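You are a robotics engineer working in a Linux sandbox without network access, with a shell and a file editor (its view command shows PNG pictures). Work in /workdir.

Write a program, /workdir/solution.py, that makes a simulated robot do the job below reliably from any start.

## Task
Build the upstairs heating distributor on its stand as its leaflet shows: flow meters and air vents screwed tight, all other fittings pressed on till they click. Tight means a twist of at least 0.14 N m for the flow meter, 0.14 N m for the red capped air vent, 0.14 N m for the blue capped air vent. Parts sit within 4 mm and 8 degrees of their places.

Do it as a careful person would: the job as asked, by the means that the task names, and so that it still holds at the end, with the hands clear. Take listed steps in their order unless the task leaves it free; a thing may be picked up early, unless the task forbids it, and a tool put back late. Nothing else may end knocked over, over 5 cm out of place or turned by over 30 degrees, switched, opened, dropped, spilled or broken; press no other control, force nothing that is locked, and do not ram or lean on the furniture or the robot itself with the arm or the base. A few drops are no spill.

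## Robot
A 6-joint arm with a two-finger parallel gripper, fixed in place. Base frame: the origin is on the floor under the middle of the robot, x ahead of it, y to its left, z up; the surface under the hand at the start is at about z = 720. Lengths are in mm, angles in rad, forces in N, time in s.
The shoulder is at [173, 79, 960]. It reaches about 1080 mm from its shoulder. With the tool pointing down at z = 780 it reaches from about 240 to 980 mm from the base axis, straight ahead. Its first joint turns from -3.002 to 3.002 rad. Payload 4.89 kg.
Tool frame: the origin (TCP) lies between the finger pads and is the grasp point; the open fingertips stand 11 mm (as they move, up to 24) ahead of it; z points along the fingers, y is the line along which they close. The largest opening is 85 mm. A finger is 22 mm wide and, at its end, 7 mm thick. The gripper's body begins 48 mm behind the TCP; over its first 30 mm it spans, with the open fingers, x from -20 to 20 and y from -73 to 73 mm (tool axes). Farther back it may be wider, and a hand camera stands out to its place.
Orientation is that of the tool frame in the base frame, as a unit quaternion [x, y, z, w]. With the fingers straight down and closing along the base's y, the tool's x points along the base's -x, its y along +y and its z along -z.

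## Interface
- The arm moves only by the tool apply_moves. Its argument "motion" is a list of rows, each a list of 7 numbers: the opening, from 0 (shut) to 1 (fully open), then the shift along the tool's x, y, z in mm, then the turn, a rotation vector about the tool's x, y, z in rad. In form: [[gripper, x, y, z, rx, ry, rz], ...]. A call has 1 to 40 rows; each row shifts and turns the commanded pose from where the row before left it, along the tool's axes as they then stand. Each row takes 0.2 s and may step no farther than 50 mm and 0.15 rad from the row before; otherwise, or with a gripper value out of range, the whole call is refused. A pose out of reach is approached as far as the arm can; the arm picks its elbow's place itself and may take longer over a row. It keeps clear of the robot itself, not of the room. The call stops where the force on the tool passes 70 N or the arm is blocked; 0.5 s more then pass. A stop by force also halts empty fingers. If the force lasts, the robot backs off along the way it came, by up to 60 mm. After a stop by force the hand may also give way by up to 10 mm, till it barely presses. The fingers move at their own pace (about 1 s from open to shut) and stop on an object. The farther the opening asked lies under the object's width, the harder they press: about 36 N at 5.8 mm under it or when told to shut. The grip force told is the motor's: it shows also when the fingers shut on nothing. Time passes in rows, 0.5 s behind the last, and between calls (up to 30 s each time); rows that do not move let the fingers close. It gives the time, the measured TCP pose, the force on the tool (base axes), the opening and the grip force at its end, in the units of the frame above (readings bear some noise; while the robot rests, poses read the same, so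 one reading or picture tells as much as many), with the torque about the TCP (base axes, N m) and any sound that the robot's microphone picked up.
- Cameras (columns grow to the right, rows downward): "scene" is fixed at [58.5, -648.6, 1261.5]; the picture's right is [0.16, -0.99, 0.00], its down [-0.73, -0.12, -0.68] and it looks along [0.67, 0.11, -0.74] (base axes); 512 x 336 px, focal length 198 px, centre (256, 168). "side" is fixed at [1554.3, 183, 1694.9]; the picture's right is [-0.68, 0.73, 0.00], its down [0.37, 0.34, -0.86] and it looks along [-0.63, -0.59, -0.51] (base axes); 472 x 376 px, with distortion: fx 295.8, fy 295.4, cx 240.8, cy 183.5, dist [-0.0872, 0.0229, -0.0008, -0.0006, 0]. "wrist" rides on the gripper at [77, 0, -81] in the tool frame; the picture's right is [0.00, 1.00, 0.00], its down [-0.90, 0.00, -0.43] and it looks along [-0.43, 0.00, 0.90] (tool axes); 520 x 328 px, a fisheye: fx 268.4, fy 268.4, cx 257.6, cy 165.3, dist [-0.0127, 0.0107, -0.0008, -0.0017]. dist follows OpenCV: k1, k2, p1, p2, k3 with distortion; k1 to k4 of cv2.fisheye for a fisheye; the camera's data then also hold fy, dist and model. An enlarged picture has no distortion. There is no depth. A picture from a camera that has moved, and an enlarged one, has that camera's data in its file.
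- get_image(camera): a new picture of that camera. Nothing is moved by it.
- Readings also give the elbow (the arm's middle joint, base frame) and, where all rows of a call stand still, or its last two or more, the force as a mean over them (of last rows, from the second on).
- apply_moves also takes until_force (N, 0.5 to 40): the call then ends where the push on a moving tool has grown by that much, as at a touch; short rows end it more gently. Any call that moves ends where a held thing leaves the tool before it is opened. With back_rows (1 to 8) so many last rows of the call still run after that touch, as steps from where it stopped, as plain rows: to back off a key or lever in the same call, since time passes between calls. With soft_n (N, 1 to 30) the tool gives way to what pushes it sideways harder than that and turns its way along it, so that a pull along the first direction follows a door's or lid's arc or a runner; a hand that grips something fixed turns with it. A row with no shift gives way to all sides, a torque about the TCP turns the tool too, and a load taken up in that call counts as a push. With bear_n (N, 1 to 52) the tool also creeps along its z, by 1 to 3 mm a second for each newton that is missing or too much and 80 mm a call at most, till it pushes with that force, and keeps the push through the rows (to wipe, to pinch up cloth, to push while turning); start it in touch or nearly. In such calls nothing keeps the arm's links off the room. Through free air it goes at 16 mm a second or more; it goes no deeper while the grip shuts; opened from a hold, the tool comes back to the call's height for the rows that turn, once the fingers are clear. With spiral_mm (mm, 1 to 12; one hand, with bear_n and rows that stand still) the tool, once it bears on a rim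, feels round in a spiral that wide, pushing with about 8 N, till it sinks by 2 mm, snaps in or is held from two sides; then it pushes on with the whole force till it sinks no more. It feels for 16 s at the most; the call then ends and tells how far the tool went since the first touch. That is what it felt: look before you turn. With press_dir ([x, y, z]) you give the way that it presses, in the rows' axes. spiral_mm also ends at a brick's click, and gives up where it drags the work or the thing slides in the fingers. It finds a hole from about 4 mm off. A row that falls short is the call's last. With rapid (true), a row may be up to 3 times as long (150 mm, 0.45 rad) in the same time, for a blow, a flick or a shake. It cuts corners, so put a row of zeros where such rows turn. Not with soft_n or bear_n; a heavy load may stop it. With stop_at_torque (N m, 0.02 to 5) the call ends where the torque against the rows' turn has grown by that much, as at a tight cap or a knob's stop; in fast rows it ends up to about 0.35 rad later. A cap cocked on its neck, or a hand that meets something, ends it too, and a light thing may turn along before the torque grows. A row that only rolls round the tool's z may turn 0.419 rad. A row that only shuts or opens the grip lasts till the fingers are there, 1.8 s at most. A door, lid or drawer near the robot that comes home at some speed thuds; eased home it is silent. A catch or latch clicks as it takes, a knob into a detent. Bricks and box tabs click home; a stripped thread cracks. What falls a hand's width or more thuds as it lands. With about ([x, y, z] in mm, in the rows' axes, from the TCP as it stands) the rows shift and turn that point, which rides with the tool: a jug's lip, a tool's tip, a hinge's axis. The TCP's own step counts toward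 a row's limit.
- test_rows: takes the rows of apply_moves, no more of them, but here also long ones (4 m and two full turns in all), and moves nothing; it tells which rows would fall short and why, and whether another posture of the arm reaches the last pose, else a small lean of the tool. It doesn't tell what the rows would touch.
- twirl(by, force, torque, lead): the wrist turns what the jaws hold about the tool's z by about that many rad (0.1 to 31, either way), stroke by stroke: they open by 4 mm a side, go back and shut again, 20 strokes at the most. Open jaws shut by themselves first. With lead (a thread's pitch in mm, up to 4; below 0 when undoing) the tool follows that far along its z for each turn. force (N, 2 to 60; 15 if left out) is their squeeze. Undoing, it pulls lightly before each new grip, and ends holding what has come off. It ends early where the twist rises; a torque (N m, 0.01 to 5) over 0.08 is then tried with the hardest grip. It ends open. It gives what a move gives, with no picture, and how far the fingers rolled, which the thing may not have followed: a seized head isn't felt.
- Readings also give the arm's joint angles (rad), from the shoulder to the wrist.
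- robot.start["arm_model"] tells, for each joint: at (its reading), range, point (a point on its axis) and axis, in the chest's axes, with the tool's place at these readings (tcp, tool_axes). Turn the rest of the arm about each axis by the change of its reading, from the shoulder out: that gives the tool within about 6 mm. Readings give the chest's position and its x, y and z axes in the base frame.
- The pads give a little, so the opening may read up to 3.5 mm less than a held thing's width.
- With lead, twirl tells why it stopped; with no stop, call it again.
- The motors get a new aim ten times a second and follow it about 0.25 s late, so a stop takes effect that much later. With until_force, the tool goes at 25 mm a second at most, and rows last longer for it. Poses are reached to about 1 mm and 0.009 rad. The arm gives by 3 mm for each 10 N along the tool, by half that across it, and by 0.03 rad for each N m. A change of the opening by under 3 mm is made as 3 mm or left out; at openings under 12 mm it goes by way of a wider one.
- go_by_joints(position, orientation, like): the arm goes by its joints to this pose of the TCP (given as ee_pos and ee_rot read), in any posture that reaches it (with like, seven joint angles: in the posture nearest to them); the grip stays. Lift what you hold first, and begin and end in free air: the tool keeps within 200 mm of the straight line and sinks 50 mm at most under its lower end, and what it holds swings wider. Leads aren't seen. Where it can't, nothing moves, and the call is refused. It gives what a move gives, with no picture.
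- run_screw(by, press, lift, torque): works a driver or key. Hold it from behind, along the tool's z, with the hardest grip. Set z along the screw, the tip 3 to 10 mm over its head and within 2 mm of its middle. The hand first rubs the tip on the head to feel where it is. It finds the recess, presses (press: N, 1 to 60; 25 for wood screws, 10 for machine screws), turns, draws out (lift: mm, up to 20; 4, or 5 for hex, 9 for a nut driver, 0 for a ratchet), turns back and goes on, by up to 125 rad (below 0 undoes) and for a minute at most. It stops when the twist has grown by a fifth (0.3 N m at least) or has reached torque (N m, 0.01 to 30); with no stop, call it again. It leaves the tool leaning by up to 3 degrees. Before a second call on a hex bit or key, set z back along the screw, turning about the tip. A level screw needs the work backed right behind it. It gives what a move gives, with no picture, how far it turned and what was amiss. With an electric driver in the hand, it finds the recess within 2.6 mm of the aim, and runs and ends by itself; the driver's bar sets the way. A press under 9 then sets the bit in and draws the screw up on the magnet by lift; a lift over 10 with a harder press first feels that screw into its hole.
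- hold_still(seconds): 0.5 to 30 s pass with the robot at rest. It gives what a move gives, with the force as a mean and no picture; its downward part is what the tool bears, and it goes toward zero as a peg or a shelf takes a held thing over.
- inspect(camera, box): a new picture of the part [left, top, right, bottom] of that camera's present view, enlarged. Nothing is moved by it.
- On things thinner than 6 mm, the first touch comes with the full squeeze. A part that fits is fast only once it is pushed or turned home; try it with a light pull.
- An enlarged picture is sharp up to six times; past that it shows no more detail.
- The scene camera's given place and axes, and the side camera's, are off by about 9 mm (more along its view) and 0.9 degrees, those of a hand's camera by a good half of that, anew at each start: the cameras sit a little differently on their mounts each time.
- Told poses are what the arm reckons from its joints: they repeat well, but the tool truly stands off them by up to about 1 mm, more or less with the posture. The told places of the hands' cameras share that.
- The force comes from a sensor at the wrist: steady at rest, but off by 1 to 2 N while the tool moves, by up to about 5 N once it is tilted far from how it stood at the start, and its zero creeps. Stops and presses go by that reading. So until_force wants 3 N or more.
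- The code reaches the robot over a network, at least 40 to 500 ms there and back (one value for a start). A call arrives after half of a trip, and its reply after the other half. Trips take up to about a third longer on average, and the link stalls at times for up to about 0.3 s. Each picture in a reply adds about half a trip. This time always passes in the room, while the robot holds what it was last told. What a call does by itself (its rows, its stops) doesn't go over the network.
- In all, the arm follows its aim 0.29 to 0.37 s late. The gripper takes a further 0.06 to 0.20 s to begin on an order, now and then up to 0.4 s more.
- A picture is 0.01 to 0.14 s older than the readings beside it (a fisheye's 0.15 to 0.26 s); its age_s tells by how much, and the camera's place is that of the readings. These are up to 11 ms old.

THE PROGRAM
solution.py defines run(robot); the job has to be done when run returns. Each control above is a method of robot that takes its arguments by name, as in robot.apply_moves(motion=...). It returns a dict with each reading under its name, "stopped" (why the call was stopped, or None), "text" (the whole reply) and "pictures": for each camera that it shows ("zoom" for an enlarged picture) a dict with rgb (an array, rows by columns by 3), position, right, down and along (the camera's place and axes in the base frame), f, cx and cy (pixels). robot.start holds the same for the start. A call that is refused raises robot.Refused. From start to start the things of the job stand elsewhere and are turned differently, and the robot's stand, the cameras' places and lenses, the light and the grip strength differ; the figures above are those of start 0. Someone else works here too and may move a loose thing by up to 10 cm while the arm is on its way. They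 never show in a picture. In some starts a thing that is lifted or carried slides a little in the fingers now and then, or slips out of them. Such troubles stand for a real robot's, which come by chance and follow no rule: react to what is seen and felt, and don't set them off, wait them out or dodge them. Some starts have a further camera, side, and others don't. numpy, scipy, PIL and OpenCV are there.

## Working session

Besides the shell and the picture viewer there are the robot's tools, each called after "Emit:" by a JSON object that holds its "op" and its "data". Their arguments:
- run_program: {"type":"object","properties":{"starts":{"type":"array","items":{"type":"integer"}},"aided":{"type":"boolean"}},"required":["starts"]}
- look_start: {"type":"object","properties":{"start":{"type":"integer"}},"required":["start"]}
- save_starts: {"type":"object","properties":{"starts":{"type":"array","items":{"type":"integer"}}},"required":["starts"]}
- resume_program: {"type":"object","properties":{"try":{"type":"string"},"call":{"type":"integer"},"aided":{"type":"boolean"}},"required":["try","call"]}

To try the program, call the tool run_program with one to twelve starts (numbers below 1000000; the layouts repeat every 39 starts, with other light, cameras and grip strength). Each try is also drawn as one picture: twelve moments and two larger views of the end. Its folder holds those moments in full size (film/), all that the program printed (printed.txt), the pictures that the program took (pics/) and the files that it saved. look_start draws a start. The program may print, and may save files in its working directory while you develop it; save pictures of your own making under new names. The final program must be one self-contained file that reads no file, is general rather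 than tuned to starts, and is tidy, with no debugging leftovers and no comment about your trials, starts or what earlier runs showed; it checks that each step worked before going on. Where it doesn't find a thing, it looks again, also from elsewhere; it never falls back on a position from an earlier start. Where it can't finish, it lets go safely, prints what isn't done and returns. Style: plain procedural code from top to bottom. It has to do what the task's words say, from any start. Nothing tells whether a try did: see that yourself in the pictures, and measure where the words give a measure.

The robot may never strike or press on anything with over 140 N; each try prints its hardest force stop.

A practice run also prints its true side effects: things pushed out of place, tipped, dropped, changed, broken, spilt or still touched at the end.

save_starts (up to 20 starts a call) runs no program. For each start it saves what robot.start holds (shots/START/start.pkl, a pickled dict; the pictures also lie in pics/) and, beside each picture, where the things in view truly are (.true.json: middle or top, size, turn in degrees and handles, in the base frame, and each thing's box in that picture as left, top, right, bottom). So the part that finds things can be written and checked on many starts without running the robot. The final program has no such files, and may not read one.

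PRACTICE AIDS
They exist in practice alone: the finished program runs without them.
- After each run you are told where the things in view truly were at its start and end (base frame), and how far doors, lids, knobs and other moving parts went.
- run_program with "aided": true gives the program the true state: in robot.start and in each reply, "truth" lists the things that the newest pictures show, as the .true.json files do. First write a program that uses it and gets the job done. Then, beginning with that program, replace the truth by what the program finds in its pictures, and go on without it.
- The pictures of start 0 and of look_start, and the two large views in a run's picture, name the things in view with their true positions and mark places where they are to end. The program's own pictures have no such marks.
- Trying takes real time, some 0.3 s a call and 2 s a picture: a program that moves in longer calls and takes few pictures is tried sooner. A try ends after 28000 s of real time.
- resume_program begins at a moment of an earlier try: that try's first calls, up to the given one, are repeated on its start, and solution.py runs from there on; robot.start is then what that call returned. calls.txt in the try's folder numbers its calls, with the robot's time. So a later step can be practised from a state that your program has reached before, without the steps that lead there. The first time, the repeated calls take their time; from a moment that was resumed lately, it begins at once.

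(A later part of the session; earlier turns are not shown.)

View /workdir/view/a.png

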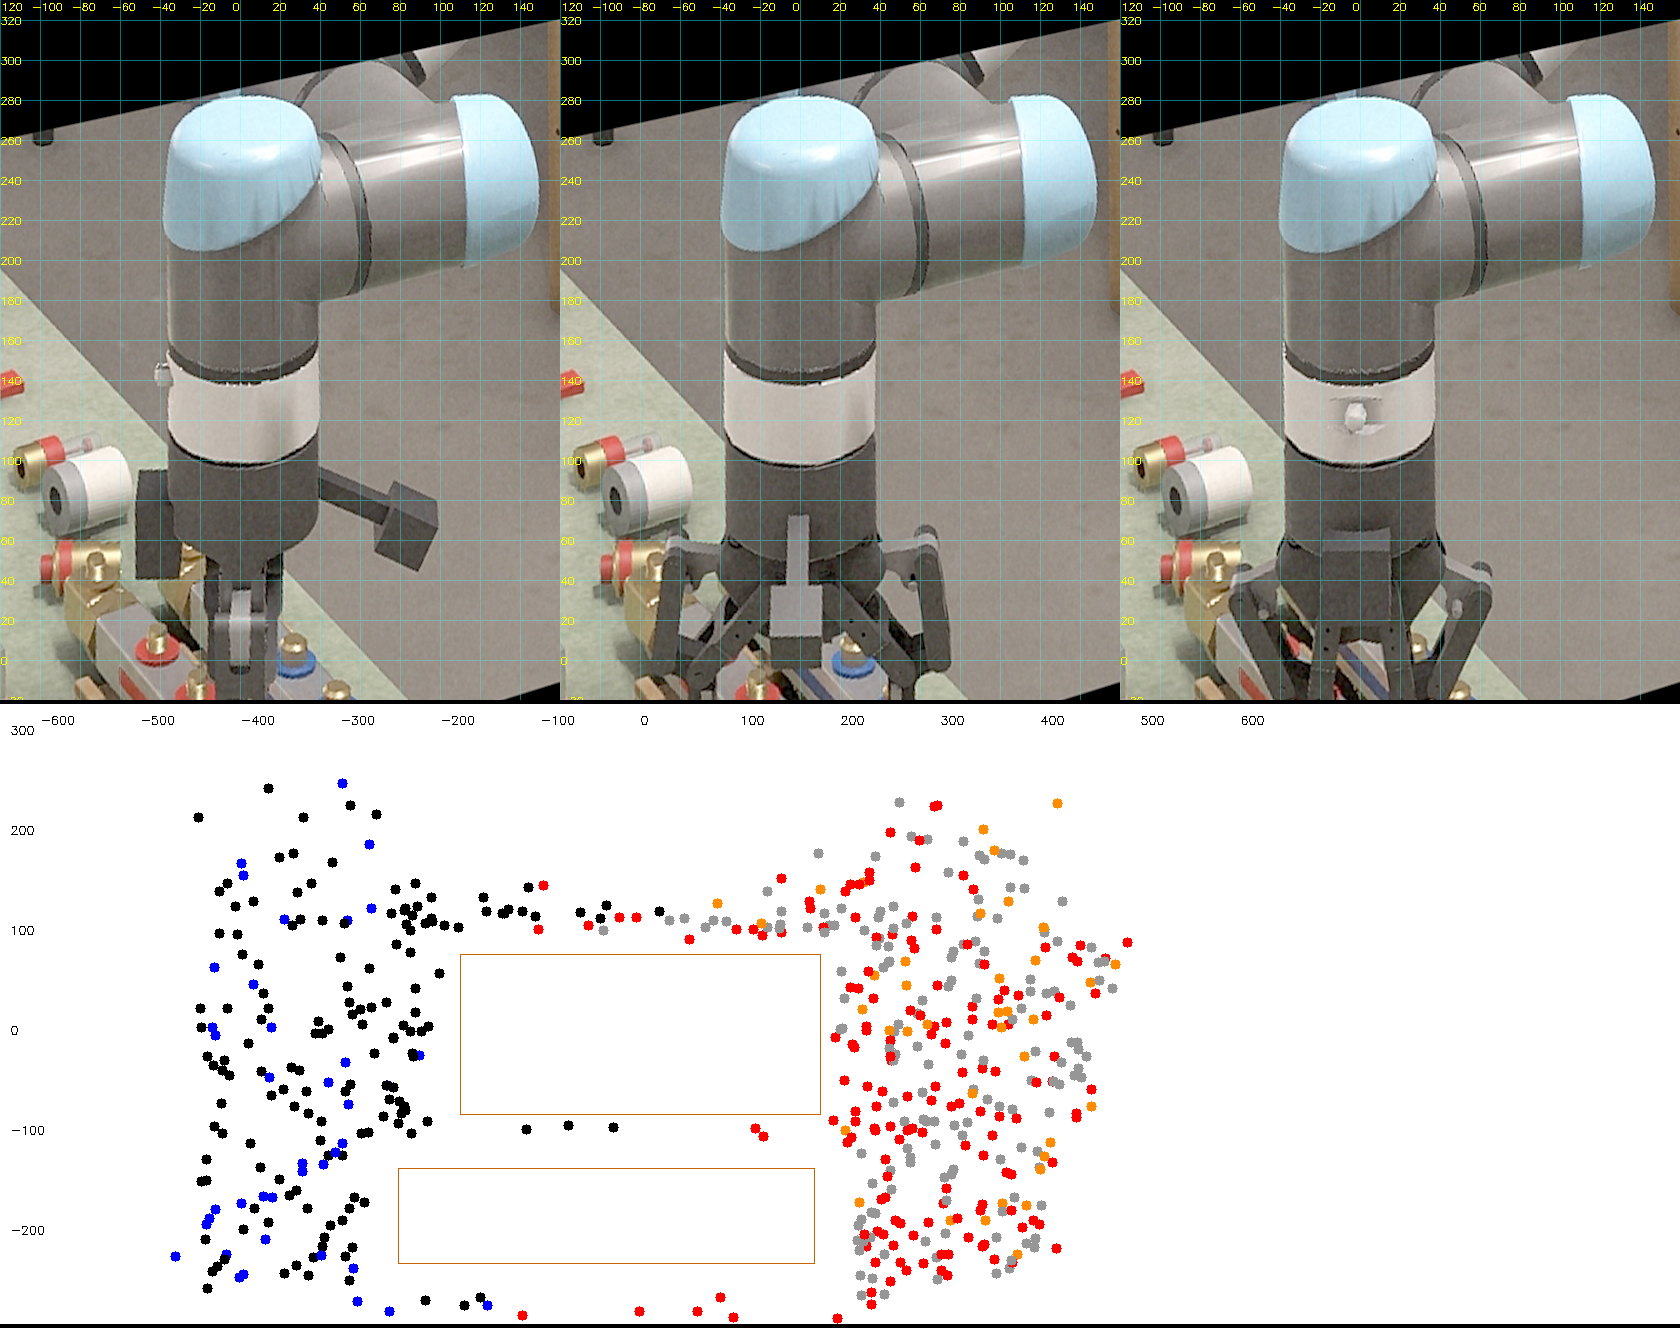

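View /workdir/view/b.png

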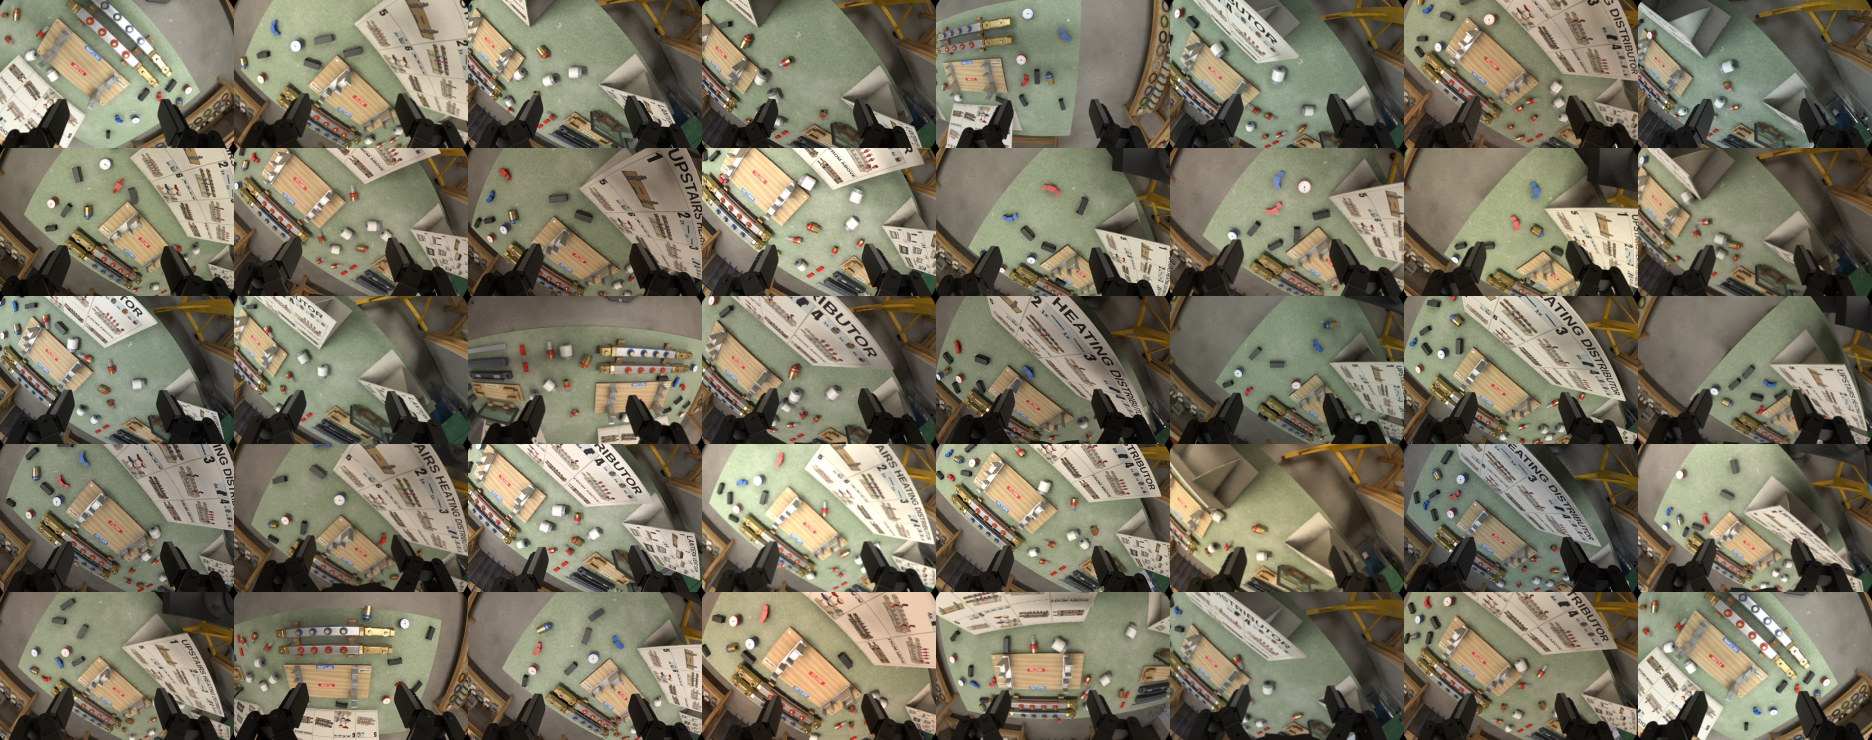

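```bash
cd /workdir; ls; ls dev; ls runs; cat dev/x0.py
```

```text
dev
pics
runs
shots
solution.py
start0
view
ba.py
lay.py
mont.py
rect.py
tile.py
x0.py
002_start1
004_start6
005_start18
006_start18
007_start18
008_start18
009_start18
010_start18
011_start18
import numpy as np, cv2, time, json
from scipy.spatial.transform import Rotation as Rot
Z=np.array([0,0,1.])
def fk(q):
    q0,q1,q3,q4,q5,q6=q
    u=np.array([np.cos(q0),np.sin(q0),0]); v=np.array([-u[1],u[0],0])
    e=np.array([60,0,960.])+425*(np.sin(q1)*u+np.cos(q1)*Z)
    w1=e+392*(np.sin(q1+q3)*u+np.cos(q1+q3)*Z)
    f=q1+q3-q4; w=np.cos(f)*u-np.sin(f)*Z; n=np.sin(f)*u+np.cos(f)*Z
    z=-n*np.sin(q5)+v*np.cos(q5); y0=np.cross(z,-w); x=-w*np.cos(q6)+y0*np.sin(q6)
    return w1+134*v+100*w+242*z, np.c_[x,np.cross(z,x),z]
def ik(p,R):
    z=R[:,2]; c=p-242*z-[60,0,960]
    r=np.hypot(c[0],c[1]); q0=np.arctan2(c[1],c[0])-np.arcsin(134/r)
    u=np.array([np.cos(q0),np.sin(q0),0]); v=np.array([-u[1],u[0],0])
    q5=np.arccos(z@v); f=np.arctan2(-z@u,-z[2]); w=np.cos(f)*u-np.sin(f)*Z
    q6=np.arctan2(R[:,0]@np.cross(z,-w),-R[:,0]@w)
    d=c-100*w; a,b=d@u,d[2]
    k=(a*a+b*b-425**2-392**2)/(2*425*392)
    if abs(k)>1: return None
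    q3=np.arccos(k); q1=np.arctan2(a,b)-np.arctan2(392*np.sin(q3),425+392*k)
    return np.array([q0,q1,q3,q1+q3-f,q5,q6])
class S: pass
def note(r,sync=True):
    S.r=r; S.mp=np.array(r['ee_pos']); S.mR=Rot.from_quat(r['ee_rot']).as_matrix(); S.q=np.delete(r['joint angles'],2)
    if sync: S.p,S.R=S.mp,S.mR
    if 'truth' in r: S.truth=r['truth']
    return r
def brief(r,tag=''):
    print(tag,'t',r['t'],'p',r['ee_pos'],'F',r.get('mean force',r['ft_force']),'T',r['torque'],'w',r['width'],r['finger_force'],'STOP' if r['stopped'] else '',[l[:330] for l in r['text'].split('\n') if l.split(':')[0] not in ('t','ee_pos','ee_rot','ft_force','torque','width','finger_force','joint angles','elbow','chest position','chest axes','mean force',"joints allow a turn about the tool's z of") and 'changed by as much' not in l])
def tru(name,near):
    t=min((t for t in S.truth if t['name']==name),key=lambda t:np.linalg.norm(np.array(t['centre'][:2])-near[:2])); print('   truth',name,t['centre'],t['yaw'],t['tilt']); return t
def init(robot):
    S.robot=robot; note(robot.start); S.g=min(1.,S.r['width']/85)
    if S.r['finger_force']>5: S.g=0.
def follow(poses,**kw):
    p,R=S.p,S.R; rows=[]
    for p2,R2 in poses:
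        rows.append([S.g,*(R.T@(p2-p)),*Rot.from_matrix(R.T@R2).as_rotvec()]); p,R=p2,R2
    for i in range(0,len(rows),40):
        r=note(S.robot.apply_moves(motion=[[float(x) for x in w] for w in rows[i:i+40]],**kw))
        if r['stopped']: return r
    if 'bear_n' not in kw and 'soft_n' not in kw:
        e=S.mp-p; S.p=S.mp-np.clip(e,-.7,.7)
        e=Rot.from_matrix(S.mR@R.T).as_rotvec(); S.R=Rot.from_rotvec(e-np.clip(e,-.007,.007)).as_matrix()@R
    return r
def line(p,R=None,step=45,**kw):
    p=np.array(p,float); R=S.R if R is None else R
    rv=Rot.from_matrix(S.R.T@R).as_rotvec()
    n=int(max(np.linalg.norm(p-S.p)/step,np.linalg.norm(rv)/.14))+1
    return follow([(S.p+(p-S.p)*k/n,S.R@Rot.from_rotvec(rv*k/n).as_matrix()) for k in range(1,n+1)],**kw)
def go(p,R):
    p=np.array(p,float); q=ik(p,R); q0=ik(S.p,S.R)
    n=1
    while True:
        P=[(S.p+(p-S.p)*k/n,fk(q0+(q-q0)*k/n)[1]) for k in range(n+1)]
        if all(np.linalg.norm(a[0]-b[0])<48 and Rot.from_matrix(a[1].T@b[1]).magnitude()<.145 for a,b in zip(P,P[1:])): break
        n+=1
    return follow(P[1:])
def grip(w,n=1):
    S.g=float(np.clip(w/85,0,1)); return note(S.robot.apply_moves(motion=[[S.g,0,0,0,0,0,0]]*n),False)
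def ori(yaw,lean=0):
    "tool x at yaw (deg); lean>0 lifts the camera side"
    a=np.radians(yaw); x=np.array([np.cos(a),np.sin(a),0]); R=np.c_[x,np.cross(-Z,x),-Z]
    return R@Rot.from_rotvec([0,np.radians(lean),0]).as_matrix()
CAM=np.array([77,0,-81.]); ALONG=np.array([-.43,0,.903])
def view(t,d,yaw,lean,half=None):
    R=ori(yaw,lean); go(np.array(t)-R@(CAM+d*ALONG),R)
    if half is None: return S.robot.get_image(camera='wrist')
    return S.robot.inspect(camera='wrist',box=[258-half,165-half,258+half,165+half])

O=np.array([710.1,-100.1,720]); ex=np.array([0,-1.,0]); ey=np.array([1.,0,0])
def W(x,y,z): return O+x*ex+y*ey+z*Z
def up(z): return line(np.r_[S.p[:2],z],S.R)
def over(p,R,z=900):
    if S.p[2]<z: up(z)
    go(np.r_[p[:2],z],R)
def snap(box=(130,130,390,328)):
    time.sleep(.4); return S.robot.inspect(camera='wrist',box=list(box))
def still(n=3,**kw): return note(S.robot.apply_moves(motion=[[S.g,0,0,0,0,0,0]]*n,**kw),bool(kw))
def ext(cam,P,h):
    c=S.cams[cam]; d=np.array(P)-c['position']; u=c['cx']+c['f']*(d@c['right'])/(d@c['along']); v=c['cy']+c['f']*(d@c['down'])/(d@c['along'])
    S.robot.inspect(camera=cam,box=[int(u-h),int(v-h),int(u+h),int(v+h)])
S.cams={'scene':dict(position=np.array([1428.0,1554.7,1952.9]),right=np.array([-0.9965,0.083,0.0]),down=np.array([0.0369,0.4432,-0.8956]),along=np.array([-0.0743,-0.8926,-0.4448]),f=383.,cx=256,cy=168)}
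def tip(w): return 11+np.sqrt(57.5**2-(37-(85-w)/2)**2)-44
```

```bash
cd /workdir; cat dev/ba.py; cat dev/rect.py; cat dev/lay.py; cat dev/tile.py
```

```text
import numpy as np, cv2, json, glob, sys, time
from scipy.spatial.transform import Rotation as Rot
from scipy.optimize import least_squares
def loadpic(f):
    c=json.load(open(f[:-4]+'.json')); c['rgb']=cv2.imread(f)[...,::-1].copy()
    for k in ('position','right','down','along'): c[k]=np.array(c[k])
    return c
def pose(c,d):
    R=Rot.from_matrix(np.c_[c['right'],c['down'],c['along']]).as_matrix()
    return c['position']+R@d[:3], R@Rot.from_rotvec(d[3:6]).as_matrix()
def rays(c,uv,d):
    p,R=pose(c,d); s=1+(d[6] if len(d)>6 else 0)
    r=np.c_[(uv[:,0]-c['cx'])/c['f']/s,(uv[:,1]-c['cy'])/c['f']/s,np.ones(len(uv))]@R.T
    return p,r/np.linalg.norm(r,axis=1)[:,None]
def proj(c,P,d):
    p,R=pose(c,d); X=(np.atleast_2d(P)-p)@R
    return np.c_[c['cx']+c['f']*X[:,0]/X[:,2],c['cy']+c['f']*X[:,1]/X[:,2]]
def tri(p1,r1,p2,r2):
    n=np.cross(r1,r2); nn=(n*n).sum(1); b=p2-p1
    t1=(np.cross(b,r2)*n).sum(1)/nn; t2=(np.cross(b,r1)*n).sum(1)/nn
    return (p1+r1*t1[:,None]+p2+r2*t2[:,None])/2,(n@b)/np.sqrt(nn)
def calib(C,nf=6,off=0.0):
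    sift=cv2.SIFT_create(contrastThreshold=0.015,enable_precise_upscale=True); F=[sift.detectAndCompute(cv2.cvtColor(c['rgb'],cv2.COLOR_RGB2GRAY),None) for c in C]
    M=[]; d=np.zeros(nf)
    for i in range(len(C)):
        for j in range(i):
            m=[a for a,b in cv2.BFMatcher().knnMatch(F[i][1],F[j][1],k=2) if a.distance<.7*b.distance]
            if len(m)<8: continue
            a=np.array([F[i][0][k.queryIdx].pt for k in m])+off; b=np.array([F[j][0][k.trainIdx].pt for k in m])+off
            X,e=tri(*rays(C[i],a,d),*rays(C[j],b,d))
            ok=(abs(e)<20)&(X[:,2]>650)&(X[:,2]<850)
            M.append((i,j,a[ok],b[ok]))
    def res(d): return np.concatenate([tri(*rays(C[i],a,d),*rays(C[j],b,d))[1] for i,j,a,b in M])
    for sc in (3,1,.4):
        s=least_squares(res,d,loss='cauchy',f_scale=sc,x_scale=[1,1,1,.003,.003,.003,.003][:nf]); d=s.x
    e=res(d); print(len(e),'med',np.median(abs(e)),d.round(4))
    X=np.concatenate([tri(*rays(C[i],a,d),*rays(C[j],b,d))[0] for i,j,a,b in M])[abs(e)<.5]
    h,b=np.histogram(X[:,2],np.arange(710,745,1)); print(list(zip(b.tolist(),h.tolist())))
    return d,M
if __name__=='__main__':
    C=[loadpic(f) for f in sorted(glob.glob('/workdir/runs/005_start18/pics/*zoom.png'))[:8]]
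    t=time.time()
    for nf,off in ((6,0),(7,0),(6,.5)):
        d,M=calib(C,nf,off)
    print([(i,j,len(a)) for i,j,a,b in M],time.time()-t)
    calib(C[:3],6,.5); calib(C[3:],6,.5)
import sys; sys.path.insert(0,'/workdir/dev')
from ba import *
D18=np.array([-1.1646,-0.8232,0.3871,0.0137,-0.004,0.003])
def P(n,run=6): return loadpic(glob.glob(f'/workdir/runs/{run:03d}*/pics/{n:03d}_*.png')[0])
def rect(c,o,ex,ey,xr,yr,s,d=D18,grid=10):
    xs=np.arange(xr[0],xr[1],1/s); ys=np.arange(yr[1],yr[0],-1/s)
    X,Y=np.meshgrid(xs,ys); W=np.array(o)+X[...,None]*np.array(ex)+Y[...,None]*np.array(ey)
    uv=(proj(c,W.reshape(-1,3),d)-.5).reshape(*X.shape,2).astype(np.float32)
    im=cv2.remap(c['rgb'][...,::-1],uv[...,0],uv[...,1],cv2.INTER_CUBIC); g=im.copy()
    for x in range(-(-xr[0]//grid)*grid,xr[1],grid):
        cv2.line(g,(round((x-xr[0])*s),0),(round((x-xr[0])*s),im.shape[0]),(255,255,0),1)
    for y in range(-(-yr[0]//grid)*grid,yr[1],grid):
        cv2.line(g,(0,round((yr[1]-y)*s)),(im.shape[1],round((yr[1]-y)*s)),(255,255,0),1)
    im=cv2.addWeighted(im,.75,g,.25,0)
    for x in range(-(-xr[0]//grid)*grid,xr[1],grid): cv2.putText(im,str(x),(round((x-xr[0])*s)-8,10),0,.35,(0,255,255),1)
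    for y in range(-(-yr[0]//grid)*grid,yr[1],grid): cv2.putText(im,str(y),(0,round((yr[1]-y)*s)+4),0,.35,(0,255,255),1)
    return im
def T(*obs,d=D18):
    A=np.zeros((3,3)); b=np.zeros(3); L=[]
    for c,u,v in obs:
        p,r=rays(c,np.array([[u,v]],float),d); M=np.eye(3)-np.outer(r[0],r[0]); A+=M; b+=M@p; L.append((M,p))
    X=np.linalg.solve(A,b); return X.round(1),round(max(np.linalg.norm(M@(X-p)) for M,p in L),1)
def onz(c,u,v,z,d=D18,ax=2):
    p,r=rays(c,np.array([[u,v]],float),d); return (p+r[0]*(z-p[ax])/r[0,ax]).round(1)
def stack(ims,f,h=False):
    if h: ims=[i.transpose(1,0,2) for i in ims]
    w=max(i.shape[1] for i in ims); M=np.vstack([np.pad(i,((0,4),(0,w-i.shape[1]),(0,0))) for i in ims])
    cv2.imwrite(f,M.transpose(1,0,2) if h else M)
import json,glob,numpy as np,pickle
def things(s):
    T=[]
    for f in glob.glob(f'/workdir/shots/{s}/pics/*.true.json'):
        for t in json.load(open(f))['things']:
            if not any(t['name']==u['name'] and np.allclose(t['centre'],u['centre'],atol=2) for u in T): T.append(t)
    return T
if __name__=='__main__':
    import collections
    for s in range(39):
        T=things(s)
        d=pickle.load(open(f'/workdir/shots/{s}/start.pkl','rb'))
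        fb=[t for t in T if t['name']=='flow bar'][0]; rb=[t for t in T if t['name']=='return bar'][0]
        a=np.radians(fb['yaw']); R=np.array([[np.cos(a),np.sin(a)],[-np.sin(a),np.cos(a)]]); c=np.array(fb['centre'][:2])
        print(s,len(T),fb['centre'],fb['yaw'],rb['yaw'],(R@(np.array(rb['centre'][:2])-c)).round(),'base',(R@(np.array([60,0])-c)).round(),'ee',(R@(np.array(d['ee_pos'][:2])-c)).round(), 'rmax',max(round(np.hypot(t['centre'][0]-60,t['centre'][1])) for t in T),'rmin',min(round(np.hypot(t['centre'][0]-60,t['centre'][1])) for t in T), dict(collections.Counter((t['name'][:6],t['tilt']) for t in T if t['tilt'] not in (0,91))))
    print(set((t['name'],tuple(t['size'])) for s in range(39) for t in things(s)))
import sys,cv2,numpy as np
# usage: tile.py out cols scale files...
out,cols,sc=sys.argv[1],int(sys.argv[2]),float(sys.argv[3])
ims=[cv2.imread(f) for f in sys.argv[4:]]
ims=[cv2.resize(i,None,fx=sc,fy=sc,interpolation=cv2.INTER_CUBIC if sc>1 else cv2.INTER_AREA) for i in ims]
h=max(i.shape[0] for i in ims); w=max(i.shape[1] for i in ims)
rows=(len(ims)+cols-1)//cols
M=np.zeros((rows*h,cols*w,3),np.uint8)
for k,i in enumerate(ims):
    M[k//cols*h:k//cols*h+i.shape[0],k%cols*w:k%cols*w+i.shape[1]]=i
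    cv2.putText(M,sys.argv[4+k].split('/')[-1][:-4],(k%cols*w+3,k//cols*h+12),0,0.45,(0,255,255),1)
cv2.imwrite(out,M)
```

```bash
cd /workdir; python dev/lay.py | cut -c1-260; ls view | head -80; ls runs/005_start18/pics | head -50; ls runs/006_start18/pics | head -80
```

```text
0 16 [490.0, -372.0, 750.0] -135.0 -135.0 [ -0. -64.] base [  41. -567.] ee [ 4. -1.] rmax 995 rmin 505 {}
1 16 [677.0, -512.0, 750.0] 45.0 45.0 [  0. -62.] base [-74. 798.] ee [-138.  285.] rmax 961 rmin 528 {}
2 16 [677.0, -512.0, 750.0] 45.0 45.0 [  0. -62.] base [-74. 798.] ee [338. 433.] rmax 965 rmin 540 {}
3 16 [641.0, -547.0, 750.0] 45.0 45.0 [  0. -64.] base [-24. 798.] ee [306. 425.] rmax 948 rmin 532 {}
4 16 [510.0, -216.0, 750.0] -90.0 -90.0 [ -0. -63.] base [-216. -450.] ee [-339.   24.] rmax 907 rmin 443 {}
5 16 [747.0, -371.0, 750.0] 45.0 45.0 [  1. -63.] base [-223.  748.] ee [157. 423.] rmax 970 rmin 370 {}
6 16 [641.0, -547.0, 750.0] 45.0 45.0 [  0. -64.] base [-24. 798.] ee [ 57. 290.] rmax 971 rmin 546 {}
7 16 [677.0, -441.0, 750.0] 45.0 45.0 [ -1. -63.] base [-124.  748.] ee [305. 516.] rmax 986 rmin 522 {}
8 16 [641.0, -476.0, 750.0] 45.0 45.0 [  0. -64.] base [-74. 747.] ee [-206.  230.] rmax 905 rmin 496 {}
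9 16 [641.0, -547.0, 750.0] 45.0 45.0 [  0. -64.] base [-24. 798.] ee [176. 280.] rmax 949 rmin 528 {}
10 16 [677.0, -441.0, 750.0] 45.0 45.0 [ -1. -63.] base [-124.  748.] ee [-127.  355.] rmax 995 rmin 454 {}
11 16 [641.0, -406.0, 750.0] 45.0 45.0 [  1. -63.] base [-124.  698.] ee [219. 263.] rmax 893 rmin 412 {}
12 16 [712.0, -406.0, 750.0] 45.0 45.0 [  1. -63.] base [-174.  748.] ee [-335.  327.] rmax 985 rmin 383 {}
13 16 [747.0, -441.0, 750.0] 45.0 45.0 [  0. -64.] base [-174.  798.] ee [-306.  238.] rmax 1044 rmin 532 {}
14 16 [712.0, -406.0, 750.0] 45.0 45.0 [  1. -63.] base [-174.  748.] ee [-372.  336.] rmax 968 rmin 477 {}
15 16 [641.0, -476.0, 750.0] 45.0 46.0 [  57. -129.] base [-74. 747.] ee [332. 475.] rmax 886 rmin 513 {}
16 16 [712.0, -406.0, 750.0] 45.0 45.0 [  1. -63.] base [-174.  748.] ee [179. 393.] rmax 921 rmin 487 {}
17 16 [712.0, -547.0, 750.0] 45.0 45.0 [  0. -64.] base [-74. 848.] ee [356. 455.] rmax 1033 rmin 575 {}
18 16 [559.0, -66.0, 750.0] -90.0 -90.0 [ -0. -63.] base [ -66. -499.] ee [258. -87.] rmax 832 rmin 441 {}
19 16 [677.0, -583.0, 750.0] 45.0 45.0 [  0. -62.] base [-24. 849.] ee [198. 424.] rmax 990 rmin 571 {}
20 16 [748.0, -512.0, 750.0] 45.0 45.0 [  0. -62.] base [-124.  849.] ee [-94. 398.] rmax 1045 rmin 681 {}
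21 16 [747.0, -370.0, 750.0] 45.0 45.0 [  0. -64.] base [-224.  747.] ee [-338.  244.] rmax 1007 rmin 349 {}
22 16 [712.0, -547.0, 750.0] 45.0 45.0 [  0. -64.] base [-74. 848.] ee [-45. 358.] rmax 980 rmin 613 {}
23 16 [747.0, -441.0, 750.0] 45.0 45.0 [  0. -64.] base [-174.  798.] ee [-419.  295.] rmax 1021 rmin 587 {}
24 16 [677.0, -441.0, 750.0] 45.0 45.0 [ -1. -63.] base [-124.  748.] ee [-72. 275.] rmax 943 rmin 516 {}
25 16 [641.0, -477.0, 750.0] 45.0 45.0 [  1. -63.] base [-74. 748.] ee [-187.  326.] rmax 956 rmin 514 {}
26 16 [677.0, -441.0, 750.0] 45.0 45.0 [ -1. -63.] base [-124.  748.] ee [293. 349.] rmax 970 rmin 424 {}
27 16 [641.0, -476.0, 750.0] 45.0 45.0 [  0. -64.] base [-74. 747.] ee [-68. 309.] rmax 890 rmin 489 {}
28 16 [606.0, -512.0, 750.0] 45.0 45.0 [  1. -63.] base [-24. 748.] ee [130. 285.] rmax 867 rmin 451 {}
29 16 [677.0, -583.0, 750.0] 45.0 45.0 [  0. -62.] base [-24. 849.] ee [354. 520.] rmax 1002 rmin 642 {}
30 16 [748.0, -512.0, 750.0] 45.0 45.0 [  0. -62.] base [-124.  849.] ee [-66. 389.] rmax 1014 rmin 610 {}
31 16 [677.0, -512.0, 750.0] 45.0 45.0 [  0. -62.] base [-74. 798.] ee [-149.  373.] rmax 975 rmin 457 {}
32 16 [606.0, -512.0, 750.0] 45.0 45.0 [  1. -63.] base [-24. 748.] ee [-169.  343.] rmax 903 rmin 543 {}
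33 16 [609.0, -16.0, 750.0] -90.0 -90.0 [ -0. -63.] base [ -16. -549.] ee [-63. -50.] rmax 952 rmin 440 {}
34 16 [712.0, -476.0, 750.0] 45.0 45.0 [  0. -64.] base [-124.  798.] ee [-267.  223.] rmax 975 rmin 525 {}
35 16 [747.0, -441.0, 750.0] 45.0 45.0 [  0. -64.] base [-174.  798.] ee [-55. 258.] rmax 1014 rmin 572 {}
36 16 [841.0, 166.0, 750.0] 90.0 90.0 [  0. -63.] base [-166.  781.] ee [ 91. 291.] rmax 966 rmin 482 {}
37 16 [747.0, -441.0, 750.0] 45.0 45.0 [  0. -64.] base [-174.  798.] ee [194. 458.] rmax 1051 rmin 603 {}
38 16 [606.0, -512.0, 750.0] 45.0 45.0 [  1. -63.] base [-24. 748.] ee [ 84. 330.] rmax 930 rmin 527 {}
{('flow bar', (417.0, 41.0, 58.0)), ('return bar', (417.0, 41.0, 58.0)), ('flow meter', (26.0, 26.0, 58.0)), ('saddle clip', (20.0, 55.0, 23.0)), ('red capped air vent', (30.0, 30.0, 50.0)), ('blue capped air vent', (30.0, 30.0, 50.0)), ('valve actuator', (40.
a.png
b.png
m0.png
m12.png
m16.png
m4.png
m8.png
000_scene.json
000_scene.png
000_side.json
000_side.png
000_wrist.json
000_wrist.png
002_zoom.json
002_zoom.png
005_zoom.json
005_zoom.png
008_zoom.json
008_zoom.png
010_zoom.json
010_zoom.png
013_zoom.json
013_zoom.png
015_zoom.json
015_zoom.png
018_zoom.json
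018_zoom.png
021_zoom.json
021_zoom.png
022_wrist.json
022_wrist.png
023_zoom.json
023_zoom.png
024_zoom.json
024_zoom.png
025_zoom.json
025_zoom.png
028_zoom.json
028_zoom.png
030_zoom.json
030_zoom.png
035_zoom.json
035_zoom.png
041_zoom.json
041_zoom.png
046_zoom.json
046_zoom.png
000_scene.json
000_scene.png
000_side.json
000_side.png
000_wrist.json
000_wrist.png
005_zoom.json
005_zoom.png
010_zoom.json
010_zoom.png
015_zoom.json
015_zoom.png
020_zoom.json
020_zoom.png
025_zoom.json
025_zoom.png
030_zoom.json
030_zoom.png
035_zoom.json
035_zoom.png
040_zoom.json
040_zoom.png
044_zoom.json
044_zoom.png
049_zoom.json
049_zoom.png
054_zoom.json
054_zoom.png
059_zoom.json
059_zoom.png
065_zoom.json
065_zoom.png
070_zoom.json
070_zoom.png
075_zoom.json
075_zoom.png
080_zoom.json
080_zoom.png
085_zoom.json
085_zoom.png
090_zoom.json
090_zoom.png
095_zoom.json
095_zoom.png
100_zoom.json
100_zoom.png
105_zoom.json
105_zoom.png
109_zoom.json
109_zoom.png
114_zoom.json
114_zoom.png
119_zoom.json
119_zoom.png
123_zoom.json
123_zoom.png
```

View /workdir/start0/pics/000_wrist.png

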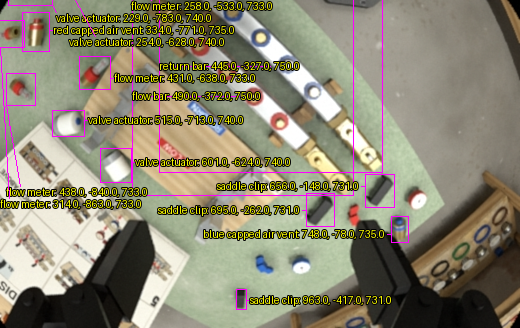

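View /workdir/start0/pics/000_scene.png

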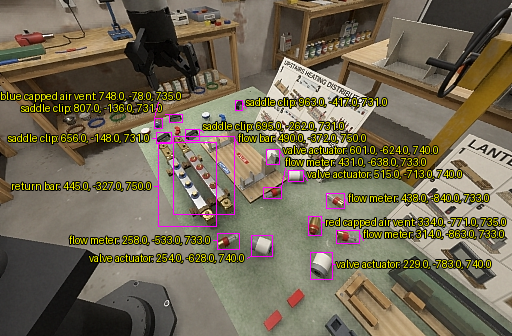

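```bash
cd /workdir; python dev/tile.py view/a.png 3 1 $(ls runs/005_start18/pics/*zoom.png | head -9); python dev/tile.py view/b.png 4 0.8 $(ls runs/006_start18/pics/*zoom.png | tail -16)
```

```text
(no output)
```

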